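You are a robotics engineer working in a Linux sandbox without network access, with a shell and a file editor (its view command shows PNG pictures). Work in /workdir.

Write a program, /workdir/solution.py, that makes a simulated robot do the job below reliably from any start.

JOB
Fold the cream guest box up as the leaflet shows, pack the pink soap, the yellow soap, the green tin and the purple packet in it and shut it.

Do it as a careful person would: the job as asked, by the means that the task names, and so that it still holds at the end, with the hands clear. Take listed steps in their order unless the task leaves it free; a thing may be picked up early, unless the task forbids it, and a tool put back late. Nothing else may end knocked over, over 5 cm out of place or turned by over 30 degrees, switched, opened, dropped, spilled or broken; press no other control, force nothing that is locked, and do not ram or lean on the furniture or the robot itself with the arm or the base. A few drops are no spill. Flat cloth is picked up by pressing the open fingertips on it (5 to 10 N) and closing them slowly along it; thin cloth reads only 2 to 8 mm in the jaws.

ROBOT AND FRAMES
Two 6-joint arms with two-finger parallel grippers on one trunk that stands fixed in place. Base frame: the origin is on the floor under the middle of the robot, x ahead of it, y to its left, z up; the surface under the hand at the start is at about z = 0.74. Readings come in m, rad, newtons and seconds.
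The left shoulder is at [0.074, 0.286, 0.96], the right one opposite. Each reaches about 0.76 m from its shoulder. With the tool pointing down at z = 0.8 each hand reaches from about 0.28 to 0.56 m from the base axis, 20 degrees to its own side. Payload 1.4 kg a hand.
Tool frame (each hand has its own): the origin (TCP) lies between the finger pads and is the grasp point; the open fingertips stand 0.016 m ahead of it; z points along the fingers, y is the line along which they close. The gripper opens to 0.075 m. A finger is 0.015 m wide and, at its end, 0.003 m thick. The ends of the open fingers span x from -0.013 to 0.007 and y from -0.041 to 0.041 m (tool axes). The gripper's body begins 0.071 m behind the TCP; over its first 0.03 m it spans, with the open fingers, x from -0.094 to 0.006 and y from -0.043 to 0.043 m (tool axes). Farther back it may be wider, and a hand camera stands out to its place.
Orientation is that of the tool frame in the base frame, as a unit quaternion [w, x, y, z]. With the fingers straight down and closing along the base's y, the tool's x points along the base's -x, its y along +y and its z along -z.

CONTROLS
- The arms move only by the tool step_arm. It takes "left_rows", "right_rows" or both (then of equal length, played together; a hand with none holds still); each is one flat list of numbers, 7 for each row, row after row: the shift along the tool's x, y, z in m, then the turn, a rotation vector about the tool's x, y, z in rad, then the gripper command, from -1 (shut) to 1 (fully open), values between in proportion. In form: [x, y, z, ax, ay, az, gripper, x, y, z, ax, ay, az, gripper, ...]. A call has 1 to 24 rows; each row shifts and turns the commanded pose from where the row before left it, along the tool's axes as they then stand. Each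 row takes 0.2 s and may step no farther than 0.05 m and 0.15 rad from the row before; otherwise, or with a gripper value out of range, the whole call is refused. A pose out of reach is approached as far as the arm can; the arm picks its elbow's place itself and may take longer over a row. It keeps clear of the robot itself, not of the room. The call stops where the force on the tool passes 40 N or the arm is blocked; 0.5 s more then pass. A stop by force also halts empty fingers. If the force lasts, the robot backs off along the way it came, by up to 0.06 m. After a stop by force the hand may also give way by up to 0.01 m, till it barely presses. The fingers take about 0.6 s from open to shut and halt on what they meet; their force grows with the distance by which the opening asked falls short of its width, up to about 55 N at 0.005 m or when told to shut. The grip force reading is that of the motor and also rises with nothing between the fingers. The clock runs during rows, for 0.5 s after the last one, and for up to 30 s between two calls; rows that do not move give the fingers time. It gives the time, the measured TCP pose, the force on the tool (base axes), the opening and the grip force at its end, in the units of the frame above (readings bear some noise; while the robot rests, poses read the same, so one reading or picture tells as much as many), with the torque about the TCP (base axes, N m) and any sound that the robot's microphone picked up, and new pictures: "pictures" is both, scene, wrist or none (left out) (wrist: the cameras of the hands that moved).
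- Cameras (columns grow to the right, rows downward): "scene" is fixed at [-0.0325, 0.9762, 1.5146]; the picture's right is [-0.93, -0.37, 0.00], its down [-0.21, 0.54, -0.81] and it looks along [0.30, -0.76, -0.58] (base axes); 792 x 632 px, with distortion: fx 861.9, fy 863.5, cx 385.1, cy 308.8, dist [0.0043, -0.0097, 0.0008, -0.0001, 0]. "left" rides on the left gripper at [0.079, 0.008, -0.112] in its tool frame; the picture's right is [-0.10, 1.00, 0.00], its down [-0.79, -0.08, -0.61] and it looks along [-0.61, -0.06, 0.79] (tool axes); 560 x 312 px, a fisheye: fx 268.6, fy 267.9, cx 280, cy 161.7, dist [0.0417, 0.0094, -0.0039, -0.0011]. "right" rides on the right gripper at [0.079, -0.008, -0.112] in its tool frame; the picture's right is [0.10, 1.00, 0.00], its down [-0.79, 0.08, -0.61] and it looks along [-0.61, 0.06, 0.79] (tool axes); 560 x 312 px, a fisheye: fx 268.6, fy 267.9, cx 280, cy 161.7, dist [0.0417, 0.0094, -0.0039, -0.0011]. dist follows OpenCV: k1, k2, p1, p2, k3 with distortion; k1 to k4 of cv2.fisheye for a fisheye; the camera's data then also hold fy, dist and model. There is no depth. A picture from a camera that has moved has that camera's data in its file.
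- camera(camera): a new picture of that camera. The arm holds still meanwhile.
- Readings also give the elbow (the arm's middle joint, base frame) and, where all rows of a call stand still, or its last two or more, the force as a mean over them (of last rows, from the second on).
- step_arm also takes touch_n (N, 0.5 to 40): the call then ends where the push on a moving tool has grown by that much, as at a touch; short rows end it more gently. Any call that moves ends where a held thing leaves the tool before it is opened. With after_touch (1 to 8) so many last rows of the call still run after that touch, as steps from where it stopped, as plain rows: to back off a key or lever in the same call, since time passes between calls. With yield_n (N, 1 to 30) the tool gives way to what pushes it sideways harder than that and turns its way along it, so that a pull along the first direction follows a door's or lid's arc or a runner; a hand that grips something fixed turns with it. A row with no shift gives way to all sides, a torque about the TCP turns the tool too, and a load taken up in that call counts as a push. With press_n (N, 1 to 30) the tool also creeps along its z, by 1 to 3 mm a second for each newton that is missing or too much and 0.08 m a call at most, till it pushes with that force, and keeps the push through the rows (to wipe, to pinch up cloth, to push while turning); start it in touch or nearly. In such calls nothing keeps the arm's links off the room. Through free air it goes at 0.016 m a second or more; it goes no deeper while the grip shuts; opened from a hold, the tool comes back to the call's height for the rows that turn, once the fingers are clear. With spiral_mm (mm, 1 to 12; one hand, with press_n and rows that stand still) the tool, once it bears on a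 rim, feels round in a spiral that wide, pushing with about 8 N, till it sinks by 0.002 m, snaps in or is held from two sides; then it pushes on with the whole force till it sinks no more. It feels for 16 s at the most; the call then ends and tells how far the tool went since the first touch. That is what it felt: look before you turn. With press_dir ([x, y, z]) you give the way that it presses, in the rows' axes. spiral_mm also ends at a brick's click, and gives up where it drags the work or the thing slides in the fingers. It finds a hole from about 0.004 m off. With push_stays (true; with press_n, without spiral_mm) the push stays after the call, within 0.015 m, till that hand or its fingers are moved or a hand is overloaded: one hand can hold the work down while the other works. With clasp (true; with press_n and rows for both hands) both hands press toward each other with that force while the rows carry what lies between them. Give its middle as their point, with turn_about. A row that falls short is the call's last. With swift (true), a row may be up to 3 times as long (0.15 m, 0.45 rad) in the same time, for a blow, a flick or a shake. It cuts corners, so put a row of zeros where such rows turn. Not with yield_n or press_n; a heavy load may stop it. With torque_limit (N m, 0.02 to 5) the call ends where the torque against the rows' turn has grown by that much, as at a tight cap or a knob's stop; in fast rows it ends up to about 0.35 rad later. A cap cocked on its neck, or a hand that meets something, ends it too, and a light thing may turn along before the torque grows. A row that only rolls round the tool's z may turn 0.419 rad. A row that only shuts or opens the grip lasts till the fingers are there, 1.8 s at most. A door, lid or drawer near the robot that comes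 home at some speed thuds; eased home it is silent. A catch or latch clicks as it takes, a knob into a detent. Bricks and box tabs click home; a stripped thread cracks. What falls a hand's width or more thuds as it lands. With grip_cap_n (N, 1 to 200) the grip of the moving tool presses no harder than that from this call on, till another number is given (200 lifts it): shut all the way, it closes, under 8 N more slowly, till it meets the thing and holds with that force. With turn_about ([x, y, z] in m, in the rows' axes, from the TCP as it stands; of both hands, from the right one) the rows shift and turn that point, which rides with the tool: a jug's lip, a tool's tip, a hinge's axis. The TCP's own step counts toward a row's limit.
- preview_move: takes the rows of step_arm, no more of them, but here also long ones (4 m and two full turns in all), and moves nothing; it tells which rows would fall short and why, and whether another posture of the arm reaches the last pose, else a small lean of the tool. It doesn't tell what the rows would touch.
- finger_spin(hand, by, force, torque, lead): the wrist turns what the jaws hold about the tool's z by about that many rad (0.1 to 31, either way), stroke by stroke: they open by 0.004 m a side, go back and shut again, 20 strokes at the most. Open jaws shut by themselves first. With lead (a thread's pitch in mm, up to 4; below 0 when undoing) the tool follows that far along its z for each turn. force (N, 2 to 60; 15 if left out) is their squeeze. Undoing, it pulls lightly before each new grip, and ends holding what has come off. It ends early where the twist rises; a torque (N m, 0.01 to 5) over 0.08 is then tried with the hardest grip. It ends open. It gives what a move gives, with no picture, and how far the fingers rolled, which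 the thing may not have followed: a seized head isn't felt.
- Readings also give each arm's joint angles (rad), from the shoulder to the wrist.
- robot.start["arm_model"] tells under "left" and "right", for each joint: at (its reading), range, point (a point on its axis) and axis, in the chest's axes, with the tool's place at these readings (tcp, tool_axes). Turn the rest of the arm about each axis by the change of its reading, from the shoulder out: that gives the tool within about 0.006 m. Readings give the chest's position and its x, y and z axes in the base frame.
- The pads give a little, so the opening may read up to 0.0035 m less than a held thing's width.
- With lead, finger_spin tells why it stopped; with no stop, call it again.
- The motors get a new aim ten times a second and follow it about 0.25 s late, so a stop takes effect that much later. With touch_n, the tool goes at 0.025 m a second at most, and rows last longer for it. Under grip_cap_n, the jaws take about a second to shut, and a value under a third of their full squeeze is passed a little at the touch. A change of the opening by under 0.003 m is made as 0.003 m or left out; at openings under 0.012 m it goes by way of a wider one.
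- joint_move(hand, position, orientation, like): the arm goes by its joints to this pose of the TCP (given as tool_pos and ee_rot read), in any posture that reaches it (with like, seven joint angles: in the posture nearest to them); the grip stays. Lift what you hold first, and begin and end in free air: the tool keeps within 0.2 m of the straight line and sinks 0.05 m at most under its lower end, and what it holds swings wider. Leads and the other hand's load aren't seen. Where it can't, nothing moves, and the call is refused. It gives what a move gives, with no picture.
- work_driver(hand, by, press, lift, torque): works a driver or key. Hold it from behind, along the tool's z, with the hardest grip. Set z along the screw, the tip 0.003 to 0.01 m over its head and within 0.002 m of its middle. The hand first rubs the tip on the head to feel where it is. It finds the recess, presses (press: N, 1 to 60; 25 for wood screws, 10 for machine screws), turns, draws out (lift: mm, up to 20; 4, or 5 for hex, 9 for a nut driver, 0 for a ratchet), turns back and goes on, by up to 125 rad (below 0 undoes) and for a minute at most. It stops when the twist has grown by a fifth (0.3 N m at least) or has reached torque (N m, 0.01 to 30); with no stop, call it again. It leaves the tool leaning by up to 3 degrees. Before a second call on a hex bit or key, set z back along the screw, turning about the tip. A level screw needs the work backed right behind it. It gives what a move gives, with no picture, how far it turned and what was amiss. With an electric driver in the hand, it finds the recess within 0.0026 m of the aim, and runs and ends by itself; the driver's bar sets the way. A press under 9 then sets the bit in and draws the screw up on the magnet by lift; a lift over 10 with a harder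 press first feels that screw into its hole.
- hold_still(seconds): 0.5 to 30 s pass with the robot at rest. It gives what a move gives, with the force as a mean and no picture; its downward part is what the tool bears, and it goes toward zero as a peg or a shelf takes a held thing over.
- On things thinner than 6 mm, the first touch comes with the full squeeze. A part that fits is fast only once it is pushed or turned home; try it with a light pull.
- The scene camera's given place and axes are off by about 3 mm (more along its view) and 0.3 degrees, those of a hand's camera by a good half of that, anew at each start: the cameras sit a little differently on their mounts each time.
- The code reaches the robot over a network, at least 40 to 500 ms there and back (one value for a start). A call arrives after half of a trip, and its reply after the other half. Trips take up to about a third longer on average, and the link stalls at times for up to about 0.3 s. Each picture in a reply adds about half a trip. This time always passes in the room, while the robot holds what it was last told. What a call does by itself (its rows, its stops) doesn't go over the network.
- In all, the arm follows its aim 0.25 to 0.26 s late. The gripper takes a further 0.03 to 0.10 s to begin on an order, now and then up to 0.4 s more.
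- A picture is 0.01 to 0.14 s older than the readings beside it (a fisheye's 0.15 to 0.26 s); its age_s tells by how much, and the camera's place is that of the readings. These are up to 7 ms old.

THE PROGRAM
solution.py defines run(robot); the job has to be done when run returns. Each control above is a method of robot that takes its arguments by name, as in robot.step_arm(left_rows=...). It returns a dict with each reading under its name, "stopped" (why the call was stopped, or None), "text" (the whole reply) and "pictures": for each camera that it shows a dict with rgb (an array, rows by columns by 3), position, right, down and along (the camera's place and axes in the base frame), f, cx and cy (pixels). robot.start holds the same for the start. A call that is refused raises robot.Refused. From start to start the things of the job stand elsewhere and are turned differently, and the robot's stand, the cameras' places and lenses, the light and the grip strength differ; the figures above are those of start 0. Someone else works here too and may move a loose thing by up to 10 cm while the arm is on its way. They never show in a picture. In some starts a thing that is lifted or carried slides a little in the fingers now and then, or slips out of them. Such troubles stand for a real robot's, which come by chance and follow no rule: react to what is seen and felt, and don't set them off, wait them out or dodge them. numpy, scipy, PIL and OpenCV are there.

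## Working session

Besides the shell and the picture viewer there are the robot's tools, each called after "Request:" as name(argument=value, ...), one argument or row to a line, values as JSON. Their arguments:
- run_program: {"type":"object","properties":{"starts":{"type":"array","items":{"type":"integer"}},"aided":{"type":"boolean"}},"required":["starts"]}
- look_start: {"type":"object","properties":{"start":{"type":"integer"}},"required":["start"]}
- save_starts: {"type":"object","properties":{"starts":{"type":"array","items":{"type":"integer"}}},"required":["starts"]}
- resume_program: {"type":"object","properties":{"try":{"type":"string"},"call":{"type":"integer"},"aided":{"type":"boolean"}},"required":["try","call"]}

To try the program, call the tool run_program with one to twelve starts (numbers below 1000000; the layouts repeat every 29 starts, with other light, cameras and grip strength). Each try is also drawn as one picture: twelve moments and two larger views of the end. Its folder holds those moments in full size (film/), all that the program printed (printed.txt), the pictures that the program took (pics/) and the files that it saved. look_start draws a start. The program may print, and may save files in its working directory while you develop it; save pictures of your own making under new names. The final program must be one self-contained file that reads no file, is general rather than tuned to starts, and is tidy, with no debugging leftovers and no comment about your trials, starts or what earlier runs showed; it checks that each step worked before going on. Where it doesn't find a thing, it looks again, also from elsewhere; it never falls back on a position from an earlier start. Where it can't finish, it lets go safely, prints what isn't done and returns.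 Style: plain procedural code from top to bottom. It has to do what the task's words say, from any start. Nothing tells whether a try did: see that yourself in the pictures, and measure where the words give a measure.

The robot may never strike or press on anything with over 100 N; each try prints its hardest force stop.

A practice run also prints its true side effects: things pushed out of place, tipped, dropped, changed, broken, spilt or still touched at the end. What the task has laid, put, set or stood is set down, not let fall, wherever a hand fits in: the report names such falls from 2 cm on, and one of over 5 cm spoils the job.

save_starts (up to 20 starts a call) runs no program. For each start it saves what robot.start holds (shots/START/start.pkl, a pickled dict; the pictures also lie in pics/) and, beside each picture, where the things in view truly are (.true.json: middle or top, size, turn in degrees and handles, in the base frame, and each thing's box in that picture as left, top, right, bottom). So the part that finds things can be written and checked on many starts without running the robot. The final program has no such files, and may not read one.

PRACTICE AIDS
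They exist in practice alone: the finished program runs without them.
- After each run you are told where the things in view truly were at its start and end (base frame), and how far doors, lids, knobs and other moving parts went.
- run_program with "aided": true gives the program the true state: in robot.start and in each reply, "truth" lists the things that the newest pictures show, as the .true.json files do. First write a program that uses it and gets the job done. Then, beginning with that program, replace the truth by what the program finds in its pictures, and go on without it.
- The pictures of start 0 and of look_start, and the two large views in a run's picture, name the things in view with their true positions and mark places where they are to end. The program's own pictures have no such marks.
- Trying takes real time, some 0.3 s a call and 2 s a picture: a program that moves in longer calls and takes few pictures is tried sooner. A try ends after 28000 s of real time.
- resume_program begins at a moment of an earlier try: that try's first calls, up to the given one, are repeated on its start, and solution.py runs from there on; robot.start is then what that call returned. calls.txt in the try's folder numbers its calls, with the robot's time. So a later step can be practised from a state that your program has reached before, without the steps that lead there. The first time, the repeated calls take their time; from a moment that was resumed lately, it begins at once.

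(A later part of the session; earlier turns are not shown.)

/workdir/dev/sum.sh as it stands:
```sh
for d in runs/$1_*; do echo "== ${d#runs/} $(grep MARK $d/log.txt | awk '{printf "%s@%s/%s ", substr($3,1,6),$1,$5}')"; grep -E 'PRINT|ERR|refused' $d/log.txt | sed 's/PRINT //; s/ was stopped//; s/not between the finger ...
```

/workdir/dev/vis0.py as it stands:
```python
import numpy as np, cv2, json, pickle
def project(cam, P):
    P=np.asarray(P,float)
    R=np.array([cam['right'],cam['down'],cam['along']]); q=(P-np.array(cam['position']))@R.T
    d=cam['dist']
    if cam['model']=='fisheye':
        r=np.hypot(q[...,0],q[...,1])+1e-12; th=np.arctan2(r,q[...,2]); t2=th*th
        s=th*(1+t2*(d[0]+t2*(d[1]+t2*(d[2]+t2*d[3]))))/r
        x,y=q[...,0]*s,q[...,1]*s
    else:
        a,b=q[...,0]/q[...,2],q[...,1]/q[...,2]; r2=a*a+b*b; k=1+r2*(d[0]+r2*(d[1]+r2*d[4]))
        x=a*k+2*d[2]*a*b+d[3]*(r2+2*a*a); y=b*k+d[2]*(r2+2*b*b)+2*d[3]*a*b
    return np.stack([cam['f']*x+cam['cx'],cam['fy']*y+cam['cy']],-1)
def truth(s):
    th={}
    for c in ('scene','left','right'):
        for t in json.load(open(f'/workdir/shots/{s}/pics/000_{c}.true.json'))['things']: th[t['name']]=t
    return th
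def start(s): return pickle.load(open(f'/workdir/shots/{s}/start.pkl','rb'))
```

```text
truly, at the start (base frame, m): cream guest box middle [0.477, 0.159, 0.741], turned -62.0 degrees; pink soap middle [0.549, -0.231, 0.756], turned 69.0 degrees; cream guest box inside top [0.479, 0.16, 0.743], turned -62.0 degrees; yellow soap middle [0.58, -0.152, 0.756], turned 69.0 degrees; green tin middle [0.478, -0.203, 0.755], turned 69.0 degrees; purple packet middle [0.509, -0.125, 0.756], turned 69.0 degrees; cream guest box inner wall middle [0.361, 0.096, 0.741], turned to 0.0 degrees (shut 90.0, open 0.0); cream guest box wall top middle [0.381, 0.107, 0.741], turned to -0.0 degrees (shut 90.0, open 0.0); muddy handkerchief middle [0.147, -0.632, 0.761], its own corners [[0.267, -0.552, 0.761], [0.074, -0.512, 0.761], [0.033, -0.707, 0.761], [0.226, -0.747, 0.761]], 100% lying open; cream guest box front wall middle [0.401, 0.118, 0.741], turned to -0.0 degrees (shut 90.0, open 0.0); cream guest box left front ear middle [0.35, 0.21, 0.741], turned to -0.0 degrees (shut 90.0, open 0.0); cream guest box right front ear middle [0.451, 0.024, 0.741], turned to -0.0 degrees (shut 90.0, open 0.0); cream guest box left side middle [0.427, 0.252, 0.741], turned to 0.0 degrees (shut 90.0, open 0.0); cream guest box right side middle [0.528, 0.065, 0.741], turned to 0.0 degrees (shut 90.0, open 0.0); damp guest towel middle [0.502, -0.672, 0.775], its own corners [[0.593, -0.641, 0.763], [0.494, -0.586, 0.763], [0.344, -0.764, 0.763], [0.599, -0.778, 0.764]], 49% lying open; cream guest box back wall middle [0.553, 0.2, 0.741], turned to -0.0 degrees (shut 90.0, open 0.0)
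truly, at the end (base frame, m): cream guest box middle [0.376, 0.15, 0.742], turned 2.0 degrees; pink soap middle [0.549, -0.231, 0.756], turned 69.0 degrees; cream guest box inside top [0.376, 0.152, 0.743], turned 2.0 degrees; yellow soap middle [0.58, -0.152, 0.756], turned 69.0 degrees; green tin middle [0.478, -0.203, 0.755], turned 69.0 degrees; purple packet middle [0.509, -0.125, 0.756], turned 69.0 degrees; cream guest box lid flap middle [0.368, 0.394, 0.741], turned to -0.0 degrees (shut 90.0, open 0.0); cream guest box left lid wing middle [0.274, 0.316, 0.742], turned to 0.0 degrees (shut 90.0, open 0.0); cream guest box lid middle [0.371, 0.317, 0.741], turned to 0.0 degrees (shut 90.0, open 0.0); cream guest box left back ear middle [0.285, 0.232, 0.761], turned to -0.7 degrees (shut 90.0, open 0.0); cream guest box right lid wing middle [0.467, 0.323, 0.742], turned to 0.1 degrees (shut 90.0, open 0.0); cream guest box back wall middle [0.373, 0.236, 0.742], turned to 0.0 degrees (shut 90.0, open 0.0); cherry wood tray middle [0.529, -0.178, 0.746], turned 69.0 degrees; cream guest box right back ear middle [0.479, 0.239, 0.745], turned to 0.2 degrees (shut 90.0, open 0.0); cream guest box left side middle [0.288, 0.147, 0.761], turned to 83.2 degrees (shut 90.0, open 0.0); cream guest box inner wall middle [0.381, 0.019, 0.742], turned to 0.1 degrees (shut 90.0, open 0.0)
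truly, parts that move: cream guest box inner wall turns from 90 (shut) to 0 (open) degrees: 0 at the start, 0 to 1.1 on the way, 0.1 at the end; cream guest box wall top turns from 90 (shut) to 0 (open) degrees: -0 at the start, -0.1 to 0.7 on the way, -0.1 at the end; cream guest box front wall turns from 90 (shut) to 0 (open) degrees: -0 at the start, -1.1 to 0.7 on the way, -0 at the end; cream guest box left front ear turns from 90 (shut) to 0 (open) degrees: -0 at the start, -8.4 to -0 on the way, -0.8 at the end; cream guest box right front ear turns from 90 (shut) to 0 (open) degrees: -0 at the start, -0 to 0.7 on the way, 0.5 at the end; cream guest box left side turns from 90 (shut) to 0 (open) degrees: 0 at the start, 0 to 140.2 on the way, 83.2 at the end; cream guest box right side turns from 90 (shut) to 0 (open) degrees: 0 at the start, 0 to 52.3 on the way, 9.3 at the end; cream guest box back wall turns from 90 (shut) to 0 (open) degrees: -0 at the start, -0.2 to 0.3 on the way, 0 at the end

start 171: the program ran to its end; ended at 1029 s after 661 calls; force stops 0; side effects: none; picture: runs/072_start171/film.png
truly, at the start (base frame, m): cream guest box middle [0.461, 0.06, 0.741], turned 4.0 degrees; pink soap middle [0.365, -0.309, 0.756], turned 40.0 degrees; cream guest box inside top [0.46, 0.061, 0.743], turned 4.0 degrees; yellow soap middle [0.429, -0.255, 0.756], turned 40.0 degrees; green tin middle [0.316, -0.251, 0.755], turned 40.0 degrees; purple packet middle [0.38, -0.197, 0.756], turned 40.0 degrees; cherry wood tray middle [0.372, -0.253, 0.746], turned 40.0 degrees; cream guest box left side middle [0.355, 0.053, 0.741], turned to 0.0 degrees (shut 90.0, open 0.0); cream guest box left back ear middle [0.349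, 0.138, 0.741], turned to 0.0 degrees (shut 90.0, open 0.0); cream guest box left front ear middle [0.361, -0.035, 0.741], turned to -0.0 degrees (shut 90.0, open 0.0); cream guest box left lid wing middle [0.353, 0.223, 0.741], turned to 0.0 degrees (shut 90.0, open 0.0); cream guest box back wall middle [0.455, 0.146, 0.741], turned to -0.0 degrees (shut 90.0, open 0.0); cream guest box front wall middle [0.466, -0.026, 0.741], turned to -0.0 degrees (shut 90.0, open 0.0); cream guest box wall top middle [0.468, -0.049, 0.741], turned to -0.0 degrees (shut 90.0, open 0.0); cream guest box inner wall middle [0.469, -0.072, 0.741], turned to 0.0 degrees (shut 90.0, open 0.0); cream guest box lid middle [0.45, 0.227, 0.741], turned to 0.0 degrees (shut 90.0, open 0.0)
truly, at the end (base frame, m): cream guest box middle [0.38, 0.079, 0.741], turned 0.0 degrees; pink soap middle [0.338, 0.112, 0.754], turned 69.0 degrees; cream guest box inside top [0.38, 0.081, 0.743], turned 0.0 degrees; yellow soap middle [0.429, -0.255, 0.756], turned 40.0 degrees; green tin middle [0.316, -0.251, 0.755], turned 40.0 degrees; purple packet middle [0.38, -0.197, 0.756], turned 40.0 degrees; cherry wood tray middle [0.372, -0.253, 0.746], turned 40.0 degrees; cream guest box lid flap middle [0.381, 0.243, 0.881], turned to 54.7 degrees (shut 90.0, open 0.0); cream guest box left lid wing middle [0.299, 0.202, 0.828], turned to 91.5 degrees (shut 90.0, open 0.0); cream guest box lid middle [0.381, 0.211, 0.818], turned to 9.8 degrees (shut 90.0, open 0.0); cream guest box right lid wing middle [0.463, 0.201, 0.828], turned to 90.1 degrees (shut 90.0, open 0.0); cream guest box wall top middle [0.38, 0.016, 0.781], turned to 86.2 degrees (shut 90.0, open 0.0); cream guest box front wall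 middle [0.379, 0.012, 0.761], turned to 89.2 degrees (shut 90.0, open 0.0); cream guest box left back ear middle [0.316, 0.144, 0.761], turned to 87.4 degrees (shut 90.0, open 0.0); cream guest box back wall middle [0.381, 0.16, 0.755], turned to 43.3 degrees (shut 90.0, open 0.0); cream guest box inner wall middle [0.38, 0.02, 0.762], turned to 92.7 degrees (shut 90.0, open 0.0)
truly, parts that move: cream guest box left side turns from 90 (shut) to 0 (open) degrees: 0 at the start, 0 to 142.9 on the way, 88.6 at the end; cream guest box left back ear turns from 90 (shut) to 0 (open) degrees: 0 at the start, -14.5 to 147 on the way, 87.4 at the end; cream guest box left front ear turns from 90 (shut) to 0 (open) degrees: -0 at the start, -14.2 to 146.4 on the way, 89.5 at the end; cream guest box left lid wing turns from 90 (shut) to 0 (open) degrees: 0 at the start, 0 to 161.6 on the way, 91.5 at the end; cream guest box back wall turns from 90 (shut) to 0 (open) degrees: -0 at the start, -0.2 to 90.7 on the way, 43.3 at the end; cream guest box front wall turns from 90 (shut) to 0 (open) degrees: -0 at the start, -2.1 to 89.9 on the way, 89.2 at the end; cream guest box wall top turns from 90 (shut) to 0 (open) degrees: -0 at the start, -0.1 to 97.6 on the way, 86.2 at the end; cream guest box inner wall turns from 90 (shut) to 0 (open) degrees: 0 at the start, -3.6 to 109.3 on the way, 92.7 at the end

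start 172: the program ran to its end; ended at 1111 s after 604 calls; force stops 0; side effects: none; picture: runs/072_start172/film.png
truly, at the start (base frame, m): cream guest box middle [0.426, 0.121, 0.741], turned -33.0 degrees; pink soap middle [0.355, -0.293, 0.756], turned 27.0 degrees; cream guest box inside top [0.427, 0.123, 0.743], turned -33.0 degrees; yellow soap middle [0.43, -0.256, 0.756], turned 27.0 degrees; green tin middle [0.321, -0.225, 0.755], turned 27.0 degrees; purple packet middle [0.396, -0.188, 0.756], turned 27.0 degrees; cream guest box left front ear middle [0.289, 0.107, 0.741], turned to -0.0 degrees (shut 90.0, open 0.0); cream guest box inner wall middle [0.353, 0.011, 0.741], turned to 0.0 degrees (shut 90.0, open 0.0); cream guest box wall top middle [0.366, 0.03, 0.741], turned to -0.0 degrees (shut 90.0, open 0.0); cream guest box front wall middle [0.378, 0.049, 0.741], turned to -0.0 degrees (shut 90.0, open 0.0); cherry wood tray middle [0.376, -0.241, 0.746], turned 27.0 degrees; cream guest box left side middle [0.337, 0.18, 0.741], turned to 0.0 degrees (shut 90.0, open 0.0); cream guest box right front ear middle [0.466, -0.01, 0.741], turned to -0.0 degrees (shut 90.0, open 0.0); cream guest box left back ear middle [0.384, 0.251, 0.741], turned to 0.0 degrees (shut 90.0, open 0.0); cream guest box right side middle [0.514, 0.063, 0.741], turned to 0.0 degrees (shut 90.0, open 0.0); cream guest box back wall middle [0.473, 0.193, 0.741], turned to -0.0 degrees (shut 90.0, open 0.0)
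truly, at the end (base frame, m): cream guest box middle [0.352, 0.081, 0.741], turned -2.0 degrees; pink soap middle [0.355, -0.293, 0.756], turned 27.0 degrees; cream guest box inside top [0.352, 0.083, 0.743], turned -2.0 degrees; yellow soap middle [0.43, -0.256, 0.756], turned 27.0 degrees; green tin middle [0.321, -0.225, 0.755], turned 27.0 degrees; purple packet middle [0.396, -0.188, 0.756], turned 27.0 degrees; cherry wood tray middle [0.376, -0.241, 0.746], turned 27.0 degrees; cream guest box lid flap middle [0.356, 0.243, 0.882], turned to 55.5 degrees (shut 90.0, open 0.0); cream guest box left lid wing middle [0.273, 0.204, 0.829], turned to 91.2 degrees (shut 90.0, open 0.0); cream guest box lid middle [0.355, 0.212, 0.818], turned to 10.0 degrees (shut 90.0, open 0.0); cream guest box right lid wing middle [0.437, 0.2, 0.829], turned to 90.4 degrees (shut 90.0, open 0.0); cream guest box wall top middle [0.35, 0.017, 0.781], turned to 88.4 degrees (shut 90.0, open 0.0); cream guest box front wall middle [0.35, 0.014, 0.761], turned to 89.2 degrees (shut 90.0, open 0.0); cream guest box inner wall middle [0.35, 0.021, 0.762], turned to 90.6 degrees (shut 90.0, open 0.0); cream guest box left back ear middle [0.289, 0.147, 0.761], turned to 87.3 degrees (shut 90.0, open 0.0); cream guest box back wall middle [0.354, 0.162, 0.755], turned to 43.9 degrees (shut 90.0, open 0.0)
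truly, parts that move: cream guest box left front ear turns from 90 (shut) to 0 (open) degrees: -0 at the start, -12.8 to 147 on the way, 89.5 at the end; cream guest box inner wall turns from 90 (shut) to 0 (open) degrees: 0 at the start, -0.7 to 110.3 on the way, 90.6 at the end; cream guest box wall top turns from 90 (shut) to 0 (open) degrees: -0 at the start, -0.1 to 98 on the way, 88.4 at the end; cream guest box front wall turns from 90 (shut) to 0 (open) degrees: -0 at the start, -0.9 to 90 on the way, 89.2 at the end; cream guest box left side turns from 90 (shut) to 0 (open) degrees: 0 at the start, 0 to 142.2 on the way, 88.8 at the end; cream guest box right front ear turns from 90 (shut) to 0 (open) degrees: -0 at the start, -24.7 to 146.9 on the way, 89.5 at the end; cream guest box left back ear turns from 90 (shut) to 0 (open) degrees: 0 at the start, -13.1 to 146.7 on the way, 87.3 at the end; cream guest box right side turns from 90 (shut) to 0 (open) degrees: 0 at the start, 0 to 146.7 on the way, 88.9 at the end

start 173: the program ran to its end; ended at 1259 s after 739 calls; force stops 0; side effects: none; picture: runs/072_start173/film.png
truly, at the start (base frame, m): cream guest box middle [0.433, 0.158, 0.741], turned -20.0 degrees; pink soap middle [0.253, -0.054, 0.756], turned -88.0 degrees; cream guest box inside top [0.434, 0.16, 0.743], turned -20.0 degrees; yellow soap middle [0.256, -0.138, 0.756], turned -88.0 degrees; green tin middle [0.329, -0.051, 0.755], turned -88.0 degrees; purple packet middle [0.332, -0.135, 0.756], turned -88.0 degrees; cream guest box left side middle [0.333, 0.193, 0.741], turned to 0.0 degrees (shut 90.0, open 0.0); cream guest box left front ear middle [0.304, 0.111, 0.741], turned to -0.0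 degrees (shut 90.0, open 0.0); cream guest box left back ear middle [0.362, 0.274, 0.741], turned to 0.0 degrees (shut 90.0, open 0.0); cream guest box front wall middle [0.404, 0.077, 0.741], turned to -0.0 degrees (shut 90.0, open 0.0); cream guest box back wall middle [0.462, 0.239, 0.741], turned to -0.0 degrees (shut 90.0, open 0.0); cream guest box wall top middle [0.397, 0.055, 0.741], turned to -0.0 degrees (shut 90.0, open 0.0); cream guest box inner wall middle [0.389, 0.034, 0.741], turned to 0.0 degrees (shut 90.0, open 0.0); cherry wood tray middle [0.292, -0.094, 0.746], turned -88.0 degrees; cream guest box left lid wing middle [0.399, 0.35, 0.741], turned to 0.0 degrees (shut 90.0, open 0.0); cream guest box right side middle [0.533, 0.122, 0.741], turned to 0.0 degrees (shut 90.0, open 0.0)
truly, at the end (base frame, m): cream guest box middle [0.368, 0.137, 0.741], turned 0.0 degrees; cream guest box inside top [0.368, 0.138, 0.743], turned 0.0 degrees; cherry wood tray middle [0.291, -0.09, 0.746], turned -88.0 degrees; cream guest box back wall middle [0.368, 0.204, 0.761], turned to 87.0 degrees (shut 90.0, open 0.0); cream guest box left lid wing middle [0.286, 0.142, 0.763], turned to 89.9 degrees (shut 90.0, open 0.0); cream guest box lid middle [0.368, 0.144, 0.777], turned to 96.1 degrees (shut 90.0, open 0.0); cream guest box left side middle [0.281, 0.137, 0.761], turned to 89.7 degrees (shut 90.0, open 0.0); cream guest box wall top middle [0.367, 0.073, 0.781], turned to 89.8 degrees (shut 90.0, open 0.0); cream guest box right side middle [0.454, 0.136, 0.761], turned to 90.0 degrees (shut 90.0, open 0.0); cream guest box left front ear middle [0.305, 0.073, 0.761], turned to 89.5 degrees (shut 90.0, open 0.0); cream guest box front wall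 middle [0.367, 0.07, 0.761], turned to 89.2 degrees (shut 90.0, open 0.0); cream guest box inner wall middle [0.367, 0.077, 0.761], turned to 89.2 degrees (shut 90.0, open 0.0); damp guest towel middle [0.402, -0.622, 0.775], its own corners [[0.494, -0.591, 0.763], [0.394, -0.536, 0.763], [0.244, -0.714, 0.763], [0.499, -0.728, 0.764]], 49% lying open; muddy handkerchief middle [0.048, -0.582, 0.761], its own corners [[0.167, -0.502, 0.761], [-0.026, -0.462, 0.761], [-0.067, -0.657, 0.761], [0.126, -0.696, 0.761]], 100% lying open
truly, parts that move: cream guest box left side turns from 90 (shut) to 0 (open) degrees: 0 at the start, 0 to 143 on the way, 89.7 at the end; cream guest box left front ear turns from 90 (shut) to 0 (open) degrees: -0 at the start, -14.5 to 147.4 on the way, 89.5 at the end; cream guest box left back ear turns from 90 (shut) to 0 (open) degrees: 0 at the start, -14.8 to 146.6 on the way, 89.3 at the end; cream guest box front wall turns from 90 (shut) to 0 (open) degrees: -0 at the start, -2.7 to 90.7 on the way, 89.2 at the end; cream guest box back wall turns from 90 (shut) to 0 (open) degrees: -0 at the start, -0.5 to 90.7 on the way, 87 at the end; cream guest box wall top turns from 90 (shut) to 0 (open) degrees: -0 at the start, -0.1 to 98.3 on the way, 89.8 at the end; cream guest box inner wall turns from 90 (shut) to 0 (open) degrees: 0 at the start, -1.4 to 110 on the way, 89.2 at the end; cream guest box left lid wing turns from 90 (shut) to 0 (open) degrees: 0 at the start, 0 to 159.3 on the way, 89.9 at the end
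```

```bash
cd /workdir; sh dev/sum.sh 072 170 10
```

```text
== 072_start154 fold_s@181/127 fold_s@248/165 fold_e@342/228 fold_e@408/252 fold_f@487/286 lock_f@578/350 fold_w@629/385 fold_w@714/443 fold_l@798/498 pack_t@890/547 shut_l@1060/660 shut_l@1162/711 tuck_f@1179/720 tuck_f@1215/743 tuck_f@1289/790 shut_l@1336/821 tuck_f@1352/830 tuck_f@1424/876 tuck_f@1487/917 
      3 1078 shutting: a wing does not go in
      1 1152 shut_lid is begun again: the lid does not stay shut
      1 1185 shutting: the lid is not where its flap can be tucked in
      2 1239 shutting: the lid flap does not go in
      1 1326 shut_lid is begun again: the lid does not stay shut
      3 1375 shutting: the lid flap does not go in
      1 1524 not done: shutting it (the lid does not stay shut)
== 072_start155 fold_s@190/123 fold_s@310/177 fold_e@408/239 fold_e@477/263 fold_f@564/302 lock_f@641/351 lock_f@699/387 fold_w@754/422 fold_w@842/478 fold_l@925/533 pack_t@1030/582 shut_l@1232/695 tuck_f@1251/703 
      1 1302 the box is folded, packed and shut
== 072_start156 fold_s@209/126 fold_s@283/164 fold_e@414/241 fold_e@487/265 fold_f@573/299 lock_f@657/349 fold_w@724/389 fold_w@822/447 fold_l@913/502 pack_t@1010/551 shut_l@1197/662 tuck_f@1218/670 
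      1 1270 the box is folded, packed and shut
== 072_start162 fold_s@168/115 fold_s@234/153 fold_e@507/351 fold_e@574/375 fold_f@675/419 lock_f@769/481 fold_w@828/519 fold_w@978/614 fold_l@1060/669 pack_t@1150/719 shut_l@1342/839 tuck_f@1361/847 
      5 288 turn_up: the left side is nbf
      1 870 turn_up: the left lid wing is nbf
      1 1410 the box is folded, packed and shut
== 072_start163 fold_s@205/137 fold_s@275/175 fold_e@374/239 fold_e@443/263 fold_f@525/297 lock_f@602/349 lock_f@655/381 fold_w@716/418 fold_w@799/472 fold_l@919/555 pack_t@1022/607 shut_l@1187/715 tuck_f@1206/723 
      1 163 turn_up: stopped in row 3 (left hand): the force on the tool passed its limit at 40 N (the readings are from after the stop)
      1 837 turn_up: the right lid wing is nbf
      1 1256 the box is folded, packed and shut
== 072_start166 fold_s@156/104 fold_s@223/142 fold_e@429/259 fold_e@511/293 fold_f@592/327 lock_f@686/389 lock_f@742/424 fold_w@805/464 fold_w@909/532 fold_l@991/587 pack_t@1087/640 shut_l@1293/756 tuck_f@1312/764 
      1 275 turn_up: the right side is nbf
      1 1362 the box is folded, packed and shut
== 072_start167 fold_s@226/122 fold_s@309/161 fold_e@431/226 fold_e@508/250 fold_f@601/284 lock_f@694/334 fold_w@771/375 fold_w@888/438 fold_l@990/493 pack_t@1102/545 shut_l@1362/674 tuck_f@1384/682 
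      1 1440 the box is folded, packed and shut
== 072_start169 fold_s@153/109 fold_s@217/147 fold_e@312/212 fold_e@379/236 fold_f@458/270 lock_f@528/319 fold_w@584/359 fold_w@684/427 fold_l@758/478 pack_t@848/530 shut_l@1013/644 tuck_f@1031/652 
      1 1079 the box is folded, packed and shut
== 072_start170 fold_s@155/103 fold_s@261/168 fold_s@583/401 fold_s@907/639 
      8 312 turn_up: the right side is nbf
      1 567 fold_side is begun again: the right side did not come up
      8 627 turn_up: the right side is nbf
      1 891 fold_side is begun again: the right side did not come up
      8 948 turn_up: the right side is nbf
      1 1216 not done: shutting it (the right side did not come up)
== 072_start171 fold_s@174/126 fold_s@238/164 fold_e@333/229 fold_e@406/258 fold_f@484/292 lock_f@556/343 fold_w@620/389 fold_w@700/444 fold_l@777/499 pack_t@865/549 
      2 951 pack_thing is begun again: the pink soap was not found
      1 1025 not done: shutting it (the pink soap was not found)
== 072_start172 fold_s@203/123 fold_s@276/161 fold_e@385/225 fold_e@458/249 fold_f@545/283 lock_f@627/332 fold_w@689/370 fold_w@791/430 fold_l@884/485 pack_t@984/535 
      2 1047 pack_thing is begun again: the pink soap was not found
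      1 1105 not done: shutting it (the pink soap was not found)
== 072_start173 fold_s@212/144 fold_s@279/182 fold_e@414/259 fold_e@496/293 fold_f@578/327 lock_f@654/376 fold_w@708/411 fold_w@794/467 fold_l@876/522 pack_t@970/575 shut_l@1179/703 tuck_f@1199/711 
      1 168 turn_up: the left side is nbf
      2 1020 pack: the pink soap is nbf
      1 1248 the box is folded, packed and shut
```

```bash
cd /workdir; cat src/80_pack.py src/90_run.py
```

```text
# ---------------------------------------------------------------------------------- packing

# Colours are in L*a*b*. Each thing has its own spot in the box, with room for the fingers beside it.
THINGS = {'pink soap': SimpleNamespace(colour=(76, 16, 5), size=(43, 43), spot=(-43, 29)),
          'yellow soap': SimpleNamespace(colour=(76, -2, 42), size=(43, 43), spot=(-25, -23)),
          'green tin': SimpleNamespace(colour=(66, -27, 21), size=(42, 42), spot=(15, 29)),
          'purple packet': SimpleNamespace(colour=(68, 15, -13), size=(50, 34), spot=(44, -21))}
BACKGROUND = {'tray': (37, 18, 22), 'sheen on the tray': (60, 14, 18), 'card': (83, 1, 13),
              'shaded card': (52, 4, 22), 'table': (65, 0, 3), 'wood': (75, 9, 31), 'white': (98, 0, 3),
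              'black': (10, 3, 2), 'side of the packet': (15, 12, -8)}
THING_TOP = 25
GRIP_HEIGHT = 10        # of the fingertips, which are then 5 above the foot of a thing on the tray
CARRY_HEIGHT = 49       # clear of the other things
CROSSING_HEIGHT = 62    # clear of the front wall
FINE_CELLS = np.array([[(x, y, THING_TOP) for y in range(-440, 360, 2)] for x in range(160, 700, 2)])


def likeness(view, name):
    """How surely (0 to 1) each pixel has the colour of this thing."""
    lab = cv2.cvtColor(cv2.GaussianBlur(view['rgb'].astype(np.float32) / 255, (0, 0), 0.8), cv2.COLOR_RGB2Lab)
    colours = np.float32([thing.colour for thing in THINGS.values()] + list(BACKGROUND.values()))
    distance = (((lab[:, :, None] - colours) * np.float32([0.3, 1, 1])) ** 2).sum(-1)
    weights = np.exp((distance.min(-1, keepdims=True) - distance) / 80)
    return weights[..., list(THINGS).index(name)] / weights.sum(-1) * ~view['hidden']


def template(size, yaw):
    """A thing seen from above: its own colour along its rim, round a label, and other colours outside."""
    x, y = np.einsum('ji,jkl->ikl', rot_z(yaw)[:2, :2], np.mgrid[-42:43:2, -42:43:2])
    if size[0] == size[1]:
        outside = np.hypot(x, y) - size[0] / 2
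    else:
        outside = np.maximum(abs(x) - size[0] / 2, abs(y) - size[1] / 2)
    rim, around = np.clip(2 - abs(outside + 3.5) / 2, 0, 1), np.clip(2.5 - abs(outside - 6) / 2, 0, 1)
    return rim / rim.sum() - around / around.sum()


def find_in_view(view, name):
    """Where a thing lies in the robot's frame and how it is turned, or None."""
    size = THINGS[name].size
    plan = cv2.remap(likeness(view, name), project(view, FINE_CELLS).astype(np.float32), None, cv2.INTER_LINEAR)
    yaws = range(0, 1 if size[0] == size[1] else 180, 5)
    scores = np.array([cv2.filter2D(plan, -1, template(size, yaw)) for yaw in yaws])
    turn, *cell = np.unravel_index(scores.argmax(), scores.shape)
    if scores.max() < 0.28:
        return None
    near = np.linalg.norm(FINE_CELLS - FINE_CELLS[tuple(cell)], axis=-1) < 12
    weights = np.maximum(scores[turn][near] - 0.85 * scores.max(), 0)
    return weights @ FINE_CELLS[near] / weights.sum(), yaws[turn]


def view_from_above(place):
    """A picture from the right hand, with its camera about over a place in the robot's frame."""
    away = (place - arms['right'].chain['points'][0]) * [1, 1, 0]
    bearing = np.degrees(np.arctan2(away[1], away[0]))
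    for beyond in sorted(range(-200, 90, 15), key=abs):
        p = place * [1, 1, 0] + beyond * unit(away) + [0, 0, 125]
        if can_hold('right', p, attitude(bearing), np.zeros(3)):
            travel_over('right', p, attitude(bearing))
            break
    return take_view('right')


def find_thing(name):
    """Look for a thing where it was last seen, then all over the table, and measure it from above."""
    def views():
        if name in room.things:
            yield view_from_above(room.things[name])
        yield take_view('scene')
        for x, y in ((270, -220), (420, -170), box.pose[:2], (540, -280), (540, -50), (260, -60), (400, 200)):
            yield view_from_above(np.array([x, y, 0]))

    for view in views():
        found = find_in_view(view, name)
        if found and not (view['fisheye'] and unit(view['p'] - found[0])[2] > 0.92):
            found = find_in_view(view_from_above(found[0]), name)
        if found:
            room.things[name] = found[0]
            return found
    raise RuntimeError(f'the {name} was not found')


def in_box(place):
    x, y, _ = into_box(place, box.pose)
    return abs(x) < 80 and abs(y) < 58


def packing_attitude(heading):
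    """The right hand reaches into the box only if it leans, so it picks things up with the same lean."""
    return attitude(heading, 25, heading + 180)


def choose_grip(name, place, yaw):
    """The heading with which to take a thing, and the thing's width between the fingers."""
    length, width = THINGS[name].size
    turns = range(0, 360, 10 if length == width else 90)
    grips = [(wrapped(yaw + turn), length if turn % 180 else width) for turn in turns]
    wanted = box.pose[2] + (90 if in_box(place) else 60)
    for heading, across in sorted(grips, key=lambda grip: abs(wrapped(grip[0] - wanted))):
        R = packing_attitude(heading)
        if all(can_hold('right', np.r_[place[:2], z], R, np.zeros(3)) for z in (GRIP_HEIGHT, 70)):
            return heading, across
    raise RuntimeError(f'the {name} is out of reach')


def check_held(name):
    if not 16 < read_gap('right') < 58:
        raise InterruptedError(f'the {name} is not between the fingers')


def pick_up(name, place, yaw):
    heading, width = choose_grip(name, place, yaw)
    travel_over('right', np.r_[place[:2], 65], packing_attitude(heading), width + (12 if in_box(place) else 22))
    again = find_in_view(take_view('right'), name)
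    if again and np.linalg.norm(again[0] - place) > 16:
        raise InterruptedError(f'the {name} has been moved')
    x, y, _ = into_box(place, box.pose)
    move('right', to((x, y, THING_TOP + 10)), WAIT, speed=15)
    catch_up('right', 2)
    move('right', to(np.r_[aimed_tip('right')[0][:2], GRIP_HEIGHT]), WAIT, speed=5, touch_n=14)
    arms['right'].squeeze = True
    move('right', to(gap=width), *[WAIT] * 6, grip_cap_n=7)
    check_held(name)


def set_down(name, height):
    move('right', to(np.r_[aimed_tip('right')[0][:2], height]), WAIT, WAIT, speed=7)
    check_held(name)
    arms['right'].squeeze = False
    move('right', to(gap=read_gap('right') + 10), WAIT, WAIT, WAIT, grip_cap_n=200)
    p, R = aimed_tip('right')
    move('right', to(p + [0, 0, 38] - 20 * R[:, 2]), speed=12)


def carry(x, y, R):
    """Take the held thing to a place; it is kept low, and lifted only to cross the front wall."""
    def outside(place):
        return place[1] < -115

    start = aimed_tip('right')[0][:2]
    move('right', to(np.r_[start, CARRY_HEIGHT if outside(start) else CROSSING_HEIGHT]), speed=15)
    way = [to((x, -120, CARRY_HEIGHT), R), to((x, -110, CROSSING_HEIGHT))] if outside(start) else []
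    move('right', *way, to((x, y, CROSSING_HEIGHT), R), to((x, y, CARRY_HEIGHT + 4)), WAIT, speed=22, turn=6)


def box_is_in_place():
    try:
        look('right')
    except RuntimeError:
        return False
    return off_place() < 40


def put_in_box(name):
    """Set the held thing down on its spot in the box; if the box is gone, put it back."""
    x, y = THINGS[name].spot
    picked_at, gap = arms['right'].q, arms['right'].gap
    carry(x, y, packing_attitude(90))
    check_held(name)
    if not box_is_in_place():
        p, R = tip_at('right', picked_at, gap)
        carry(*p[:2], R)
        set_down(name, p[2] - 2)
        raise InterruptedError('the box has been moved')
    move('right', to((x, y, CARRY_HEIGHT + 4), packing_attitude(90)), to((x, y, 36)), WAIT, speed=12)
    catch_up('right', 1.5)
    check_held(name)
    room.things[name] = from_box((x, y, THING_TOP), box.pose)
    set_down(name, CARD + 4)


def pack(name, place, yaw):
    pick_up(name, place, yaw)
    put_in_box(name)


def stand_by():
    """The left hand waits behind the lid."""
    rise('left', 150)
    travel_over('left', room.work_place + [0, 280, 200], attitude(-75, 25, 105))


def draw_box_nearer(folding_place):
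    """The right hand, which still pins the base, pulls the box to where it reaches all of the inside."""
    x, y, _ = folding_place
    room.work_place = np.array([np.clip(room.near_edge + 92, min(x, 370), x), y - 70, 0])
    stand_by()
    if arms['right'].pinning:
        drag('right', room.work_place)
    look_from('right', (0, -20, 90), packing_attitude(90))


def pack_thing(name):
    for _ in range(6):
        if off_place() > 30:
            bring_to_work_place(20)
            stand_by()
        if carefully('right', pack, name, *find_thing(name)) and in_box(find_thing(name)[0]):
            return
    if not in_box(find_thing(name)[0]):
        raise RuntimeError(f'the {name} could not be packed')


# ---------------------------------------------------------------------------------- the job

def clear_hands():
    for hand in HANDS:
        try:
            if arms[hand].pinning:
                unpin(hand)
            elif arms[hand].push.any() or arms[hand].squeeze or aimed_tip(hand)[0][2] < 50:
                let_go(hand)
            (x, y, _), R = aimed_tip(hand)
            if can_hold(hand, (x, y, 170), R, box.pose):
                rise(hand, 170)
            step_aside(hand)
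        except (InterruptedError, job.robot.Refused) as reason:
            print(f'the {hand} hand could not be taken aside: {reason}')


def attempt(stage, *details):
    """Carry out a stage of the job; if it fails, get both hands clear and take it up again."""
    for _ in range(2):
        try:
            return stage(*details)
        except (RuntimeError, InterruptedError) as reason:
            print(f'{stage.__name__} is begun again: {reason}')
            clear_hands()
    return stage(*details)


def fold_box():
    first = attempt(place_blank)
    attempt(stand_up, first)
    signs = sorted(SIDE, key=lambda sign: sign * first.hinge[0], reverse=True)
    for sign in signs:
        attempt(fold_side, sign)
    for sign in signs[::-1]:
        attempt(fold_ears, sign)
    attempt(fold_front)
    for sign in SIDE:
        attempt(fold_wing, sign)
    attempt(fold_lid)


def pack_things():
    attempt(draw_box_nearer, room.work_place)
    for name in THINGS:
        attempt(pack_thing, name)


def run(robot):
    set_up(robot)
    to_do = ['folding the box', 'packing it', 'shutting it']
    try:
        fold_box()
        to_do.pop(0)
        pack_things()
        to_do.pop(0)
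        attempt(shut_lid)
        print('the box is folded, packed and shut')
    except (RuntimeError, InterruptedError, robot.Refused) as reason:
        print(f'not done: {", ".join(to_do)} ({reason})')
    clear_hands()
```

```bash
cd /workdir; for s in 167 171 172 173; do echo == $s; grep "FIND\|PRINT" runs/072_start$s/log.txt | cut -c1-130 | head -24; done; cat dev/sf.py; ls runs/*/find*.pkl | wc -l; du -sh runs
```

```text
== 167
1141 FIND1 pink None 
1149 FIND2 pink None 
1153 FIND3 pink 139,-244 e35,106,16 yaw0(-154) tilt0
1156 FIND4 pink 139,-244 e35,106,16 yaw0(-154) tilt0
1159 FIND5 pink None 
1196 FIND6 pink None 
1196 FIND7 pink -46,11 e227,-148,16 yaw0(-154) tilt0
1200 FIND8 pink None 
1205 FIND9 pink None 
1208 FIND10 pink -42,12 e222,-148,16 yaw0(-154) tilt0
1212 FIND11 pink -46,15 e227,-151,16 yaw0(-154) tilt0
1212 FIND12 yell None 
1216 FIND13 yell None 
1220 FIND14 yell 102,-181 e0,4,16 yaw0(-154) tilt0
1222 FIND15 yell 101,-179 e1,2,16 yaw0(-154) tilt0
1226 FIND16 yell 103,-179 e-0,2,16 yaw0(-154) tilt0
1256 FIND17 yell -20,-21 e-0,3,23 yaw0(-125) tilt46
1259 FIND18 yell -18,-21 e-2,3,23 yaw0(-125) tilt46
1259 FIND19 gree None 
1263 FIND20 gree None 
1267 FIND21 gree 206,-215 e4,6,15 yaw0(-154) tilt0
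1270 FIND22 gree 208,-213 e1,5,15 yaw0(-154) tilt0
1273 FIND23 gree 211,-212 e-1,3,15 yaw0(-154) tilt0
1312 FIND24 gree 11,27 e3,6,13 yaw0(-123) tilt0
== 171
889 FIND1 pink -15,-393 e-0,4,16 yaw0(40) tilt0
896 FIND2 pink -20,-390 e4,1,16 yaw0(40) tilt0
899 FIND3 pink -18,-389 e2,1,16 yaw0(40) tilt0
924 FIND4 pink None 
924 FIND5 pink None 
928 FIND6 pink None 
930 FIND7 pink -44,28 e1,5,14 yaw0(69) tilt0
933 FIND8 pink None 
935 FIND9 pink -40,32 e-2,-0,14 yaw0(69) tilt0
937 FIND10 pink None 
940 FIND11 pink None 
943 FIND12 pink -39,34 e-3,-1,14 yaw0(69) tilt0
945 FIND13 pink None 
948 FIND14 pink None 
951 FIND15 pink None 
951 PRINT pack_thing is begun again: the pink soap was not found
960 FIND16 pink None 
960 FIND17 pink None 
965 FIND18 pink None 
968 FIND19 pink -43,26 e1,6,14 yaw0(69) tilt0
971 FIND20 pink None 
972 FIND21 pink -41,32 e-2,-0,14 yaw0(69) tilt0
974 FIND22 pink None 
978 FIND23 pink None 
== 172
1020 FIND1 pink None 
1026 FIND2 pink None 
1030 FIND3 pink None 
1033 FIND4 pink None 
1037 FIND5 pink None 
1041 FIND6 pink None 
1044 FIND7 pink None 
1047 FIND8 pink None 
1047 PRINT pack_thing is begun again: the pink soap was not found
1054 FIND9 pink None 
1057 FIND10 pink None 
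1060 FIND11 pink None 
1063 FIND12 pink None 
1067 FIND13 pink None 
1070 FIND14 pink None 
1073 FIND15 pink None 
1077 FIND16 pink None 
1077 PRINT pack_thing is begun again: the pink soap was not found
1082 FIND17 pink None 
1085 FIND18 pink None 
1088 FIND19 pink None 
1091 FIND20 pink None 
1094 FIND21 pink None 
1098 FIND22 pink None 
== 173
168 PRINT turn_up was stopped: the left side is not between the fingers
997 FIND1 pink -114,-179 e2,2,16 yaw0(-88) tilt0
1002 FIND2 pink -115,-178 e3,1,16 yaw0(-88) tilt0
1005 FIND3 pink -113,-177 e1,-1,16 yaw0(-88) tilt0
1020 PRINT pack was stopped: the pink soap is not between the fingers
1025 FIND4 pink -65,-139 e1,2,20 yaw0(-68) tilt15
1027 FIND5 pink -66,-139 e1,2,20 yaw0(-68) tilt15
1029 FIND6 pink -63,-134 e-1,-3,20 yaw0(-68) tilt15
1038 PRINT pack was stopped: the pink soap is not between the fingers
1044 FIND7 pink -83,-169 e3,2,16 yaw0(-92) tilt0
1046 FIND8 pink -79,-164 e-1,-3,16 yaw0(-92) tilt0
1071 FIND9 pink -43,30 e2,3,14 yaw0(-64) tilt0
1073 FIND10 pink -43,30 e2,3,14 yaw0(-64) tilt0
1073 FIND11 yell -112,-263 e3,3,16 yaw0(-87) tilt0
1077 FIND12 yell -112,-261 e3,1,16 yaw0(-87) tilt0
1080 FIND13 yell -110,-260 e2,1,16 yaw0(-87) tilt0
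1104 FIND14 yell -27,-22 e3,2,14 yaw0(-68) tilt0
1106 FIND15 yell -28,-22 e3,2,14 yaw0(-68) tilt0
1106 FIND16 gree -18,-164 e3,5,15 yaw0(-70) tilt0
1109 FIND17 gree -18,-161 e2,2,15 yaw0(-70) tilt0
1111 FIND18 gree -17,-162 e2,3,15 yaw0(-70) tilt0
1143 FIND19 gree 13,24 e3,4,13 yaw0(-44) tilt0
1145 FIND20 gree 14,23 e2,4,13 yaw0(-44) tilt0
1145 FIND21 purp -35,-257 e2,2,16 yaw90(-88) tilt0
exec(open('/workdir/dev/load.py').read())
ims=[]
for a in sys.argv[1:]:
    r,n=a.split(':'); v,name,res,t=pickle.load(open(f'/workdir/runs/{r}/find{int(n):02d}.pkl','rb'))
    ims+=[cv2.resize(x,(560,312)) for x in (v['rgb'][...,::-1],cv2.cvtColor(np.uint8(255*likeness(v,name)),cv2.COLOR_GRAY2BGR))]
    if t:
        u=project(v,np.array(t['centre'])*1e3-TABLE+[0,0,10]).astype(int); P=cv2.cvtColor(v['rgb'].astype(np.float32)/255,cv2.COLOR_RGB2Lab)[max(0,u[1]-9):u[1]+10,max(0,u[0]-9):u[0]+10].reshape(-1,3)
        if len(P): print(a,name,u,np.percentile(P,[15,50,85],axis=0).round().tolist(),find_in_view(v,name))
sheet(ims,4,420)
796
9.2G	runs
```

```bash
cd /workdir; cat src/30_see.py
```

```text
# ---------------------------------------------------------------------------------- pictures

DIRECTIONS = 12     # edge directions that are told apart


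def camera_of(picture):
    return dict(p=1e3 * np.array(picture['position']) - TABLE,
                R=Rotation.from_matrix(np.array([picture[k] for k in ('right', 'down', 'along')]).T).as_matrix(),
                focal=np.array([picture['f'], picture['fy']]), centre=np.array([picture['cx'], picture['cy']]),
                dist=picture['dist'], fisheye=picture['model'] == 'fisheye', rgb=picture['rgb'])


def project(view, points):
    x, y, z = np.moveaxis((points - view['p']) @ view['R'], -1, 0)
    k = view['dist']
    if view['fisheye']:
        radius = np.hypot(x, y) + 1e-9
        angle = np.minimum(np.arctan2(radius, z), 1.6)
        a2 = angle * angle
        scale = angle * (1 + a2 * (k[0] + a2 * (k[1] + a2 * (k[2] + a2 * k[3])))) / radius
        u, v = x * scale, y * scale
    else:
        x, y = np.clip([x, y] / np.maximum(z, 1), -1.5, 1.5)
        r2 = x * x + y * y
        scale = 1 + r2 * (k[0] + r2 * (k[1] + r2 * k[4]))
        u = x * scale + 2 * k[2] * x * y + k[3] * (r2 + 2 * x * x)
        v = y * scale + 2 * k[3] * x * y + k[2] * (r2 + 2 * y * y)
    return np.stack([u, v], -1) * view['focal'] + view['centre']


def turned(view, vector):
    return dict(view, R=view['R'] @ rotation(vector))


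def hand_camera(hand, q, errors):
    """Where a hand's camera truly is, given the arm's errors; the last six are those of the mount."""
    p, R = forward(corrected_chain(arms[hand].nominal, errors), q)[:2]
    offset, axes = arms[hand].mount
    return dict(p=p + R @ (offset + errors[11:14]), R=R @ axes @ rotation(errors[14:17]))


def robot_mask(view, camera):
    """True where the robot itself is in the picture."""
    parts = [np.array([[x, y, z, 6] for x in (-80, 160) for y in (y0, y0 + 43) for z in (60, 120)])
             for y0 in range(-430, 430, 43)]
    for hand, arm in arms.items():
        q = link_angles(hand, *read_pose(hand))
        own = arm_parts(arm.chain, q, read_gap(hand))
        if hand == camera:
            parts += [part * [1, 1, 1, 1.6] + [0, 0, 0, 1] for part in own[:3]]
        else:
            joints = forward(arm.chain, q)[2]
            own += [np.vstack([own[3][0], own[6], own[7][-1]]), np.vstack([own[7][0], own[8]]),
                    row_of_balls(joints[1], joints[2], 45, 4)]
            parts += [part + [0, 0, 0, 8] for part in own]
    mask = np.zeros(view['rgb'].shape[:2], np.uint8)
    around = unit(np.array(list(np.ndindex(3, 3, 3))) - 1.0)
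    for part in parts:
        points = (part[:, None, :3] + part[:, None, 3:] * around).reshape(-1, 3)
        points = points[unit(points - view['p']) @ view['R'][:, 2] > 0.1]
        if len(points):
            cv2.fillConvexPoly(mask, cv2.convexHull(project(view, points).round().astype(np.int32)), 1)
    mask[:4] = mask[-4:] = mask[:, :4] = mask[:, -4:] = 1
    return mask > 0


def edge_maps(rgb):
    """How clearly (0 to 1) a sharp edge runs through each pixel, for each direction of its normal."""
    picture = rgb.astype(np.float32)
    rows, columns = np.mgrid[-4:5, -4:5]
    maps = []
    for angle in np.arange(DIRECTIONS) * 180 / DIRECTIONS:
        c, s = cos_sin(angle)
        across, along = columns * c + rows * s, rows * c - columns * s
        kernel = across * np.exp(-across ** 2 / 1.3 - along ** 2 / 10)
        step = cv2.filter2D(picture, -1, 2 * kernel / abs(kernel).sum())
        step = np.sqrt(cv2.transform(step * step, np.full((1, 3), 1 / 3)))
        maps.append(np.maximum(step - cv2.GaussianBlur(step, (0, 0), 2.5), 0))
    maps = np.array(maps)
    strongest = maps.max(0)
    floor = 2 + 3 * np.percentile(strongest, 40)
    return maps / (cv2.GaussianBlur(cv2.dilate(strongest, np.ones((5, 5))), (0, 0), 1.5) + floor).astype(np.float32)


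def take_view(camera):
    """A new picture, with the camera's true pose, the picture's edges and what the robot hides."""
    view = camera_of(job.robot.camera(camera=camera)['pictures'][camera])
    if camera in arms:
        offset, axes = arms[camera].mount
        R = view['R'] @ axes.T
        view['q'] = link_angles(camera, view['p'] - R @ offset, R)
        view.update(hand_camera(camera, view['q'], arms[camera].errors))
    else:
        view.update(room.scene_camera)
    return dict(view, hidden=robot_mask(view, camera), edges=edge_maps(view['rgb']))


def pixel_index(view, pixels):
    height, width = view['hidden'].shape
    return (np.clip(pixels[..., 1] + 0.5, 0, height - 1).astype(int),
            np.clip(pixels[..., 0] + 0.5, 0, width - 1).astype(int))


def edge_pixels(view, points, tangents):
    """Where points on edges show, their normals, the edge map that holds them and how much they count."""
    pixels = project(view, points)
    along = project(view, points + tangents) - pixels
    length = np.hypot(along[..., 0], along[..., 1]) + 1e-9
    normals = along[..., ::-1] * [1, -1] / length[..., None]
    layer = np.round(np.arctan2(normals[..., 1], normals[..., 0]) / np.pi * DIRECTIONS).astype(int) % DIRECTIONS
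    return pixels, normals, layer, np.minimum(length, 1) * ~view['hidden'][pixel_index(view, pixels)]


def widened(view, width):
    """The view with a reward for edges up to width pixels away, and a penalty where there is none."""
    disc = cv2.getStructuringElement(cv2.MORPH_ELLIPSE, (2 * (width // 2) + 1,) * 2)
    near = np.array([cv2.GaussianBlur(cv2.dilate(e * e, disc), (0, 0), 0.5 * width) for e in view['edges']])
    clutter = cv2.blur(near.mean(0), (8 * width + 1,) * 2)
    return dict(view, reward=near - clutter - 0.08)


def edge_reward(view, points, tangents):
    pixels, _, layer, share = edge_pixels(view, points, tangents)
    return (view['reward'][(layer, *pixel_index(view, pixels))] * share).sum(-1)


def nearest_edges(view, points, tangents, reach):
    """For each point the edge found across it: its pixel, its normal and how clear it is."""
    pixels, normals, layer, share = edge_pixels(view, points, tangents)
    steps = np.arange(-reach - 1.5, reach + 1.6, 0.5)
    line = pixels[:, None] + steps[:, None] * normals[:, None]
    where = [np.broadcast_to(layer[:, None], line.shape[:2]), line[..., 1], line[..., 0]]
    profile = map_coordinates(view['edges'], where, order=1) ** 2
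    peak = (profile * np.exp(-(steps / reach) ** 2) * (abs(steps) <= reach)).argmax(1)
    weight = profile ** 2 * (abs(steps - steps[peak, None]) <= 1.5) + 1e-12
    offset = weight @ steps / weight.sum(1)
    return pixels + offset[:, None] * normals, normals, profile[np.arange(len(peak)), peak] * share


def robust_fit(misfit, weights, x, expected, spread, tolerance):
    """One linearised fit of x that plays down misfits beyond tolerance and keeps x near what is expected."""
    start = misfit(x)
    J = np.stack([(misfit(x + 1e-3 * step) - start) * 1e3 for step in np.diag(spread)], 1)
    change = np.zeros(len(x))
    for _ in range(8):
        weighted = J.T * weights / (1 + ((start + J @ change) / tolerance) ** 2)
        change = np.linalg.solve(weighted @ J + np.eye(len(x)), (expected - x) / spread - weighted @ start)
    return x + change * spread
```

```bash
cd /workdir; export OMP_NUM_THREADS=1 OPENBLAS_NUM_THREADS=1; cat dev/load.py | head -30; python3 dev/sf.py 072_start167:3 072_start167:10 072_start171:4 072_start171:8 072_start172:2 072_start172:3
```

```text
import sys,glob,pickle,json,time,os
sys.path.insert(0,'/workdir/dev')
from vis0 import start,truth
for _f in sorted(glob.glob('/workdir/src/*.py')): exec(compile(open(_f).read(),_f,'exec'))
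np.set_printoptions(precision=1,suppress=True,linewidth=200)
def draw(view,pose=None,folds=None,z=2,crop=True,mask=True):
    im=view['rgb'][...,::-1].copy()
    if mask: cv2.drawContours(im,cv2.findContours(view['hidden'].astype(np.uint8),cv2.RETR_LIST,cv2.CHAIN_APPROX_SIMPLE)[0],-1,(255,0,255),1)
    im=cv2.resize(im,None,fx=z,fy=z,interpolation=cv2.INTER_CUBIC)
    if pose is not None:
        P,T,ch=edges_in_sight(view,pose,folds); u=project(view,P); f,n,c=nearest_edges(view,P,T,2); ok=(c>.2)&(np.linalg.norm(f-u,axis=1)<1)
        for p,o in zip(u,ok): cv2.circle(im,tuple(((p+.5)*z*4-2).astype(int)),4,(0,200,0) if o else (0,0,255),-1,cv2.LINE_AA,2)
        if crop and not view['fisheye']:
            c=(u.min(0)+u.max(0))/2*z; im=cv2.resize(cv2.getRectSubPix(im,(448*z,250*z),tuple(map(float,c))),(560*z,312*z))
    return im
def sheet(ims,cols,w,name='/workdir/v/a.jpg'):
    h=int(w*ims[0].shape[0]/ims[0].shape[1]); ims=[cv2.resize(i,(w,h),interpolation=cv2.INTER_AREA) for i in ims]; ims+=[0*ims[0]]*(-len(ims)%cols)
    cv2.imwrite(name,np.vstack([np.hstack(ims[i:i+cols]) for i in range(0,len(ims),cols)]))
class Still:
    def __init__(s,st): s.start=st; s.r=st
    def camera(s,camera): return s.r
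072_start167:3 pink soap [310 217] [[45.0, 7.0, 17.0], [78.0, 23.0, 18.0], [90.0, 29.0, 21.0]] (array([ 539.1, -159.6,   25. ]), 0)
072_start167:10 pink soap [310 216] [[54.0, 8.0, 16.0], [74.0, 18.0, 17.0], [83.0, 28.0, 19.0]] (array([351.8,  95.1,  25. ]), 0)
072_start171:4 pink soap [272 107] [[68.0, 2.0, 17.0], [79.0, 3.0, 19.0], [85.0, 11.0, 20.0]] None
072_start171:8 pink soap [272 107] [[64.0, 1.0, 17.0], [74.0, 3.0, 17.0], [79.0, 9.0, 19.0]] None
072_start172:2 pink soap [168 115] [[7.0, 10.0, 5.0], [22.0, 24.0, 13.0], [53.0, 28.0, 18.0]] None
072_start172:3 pink soap [171 -50] [[12.0, -0.0, 0.0], [35.0, 1.0, 3.0], [100.0, 16.0, 23.0]] None
```

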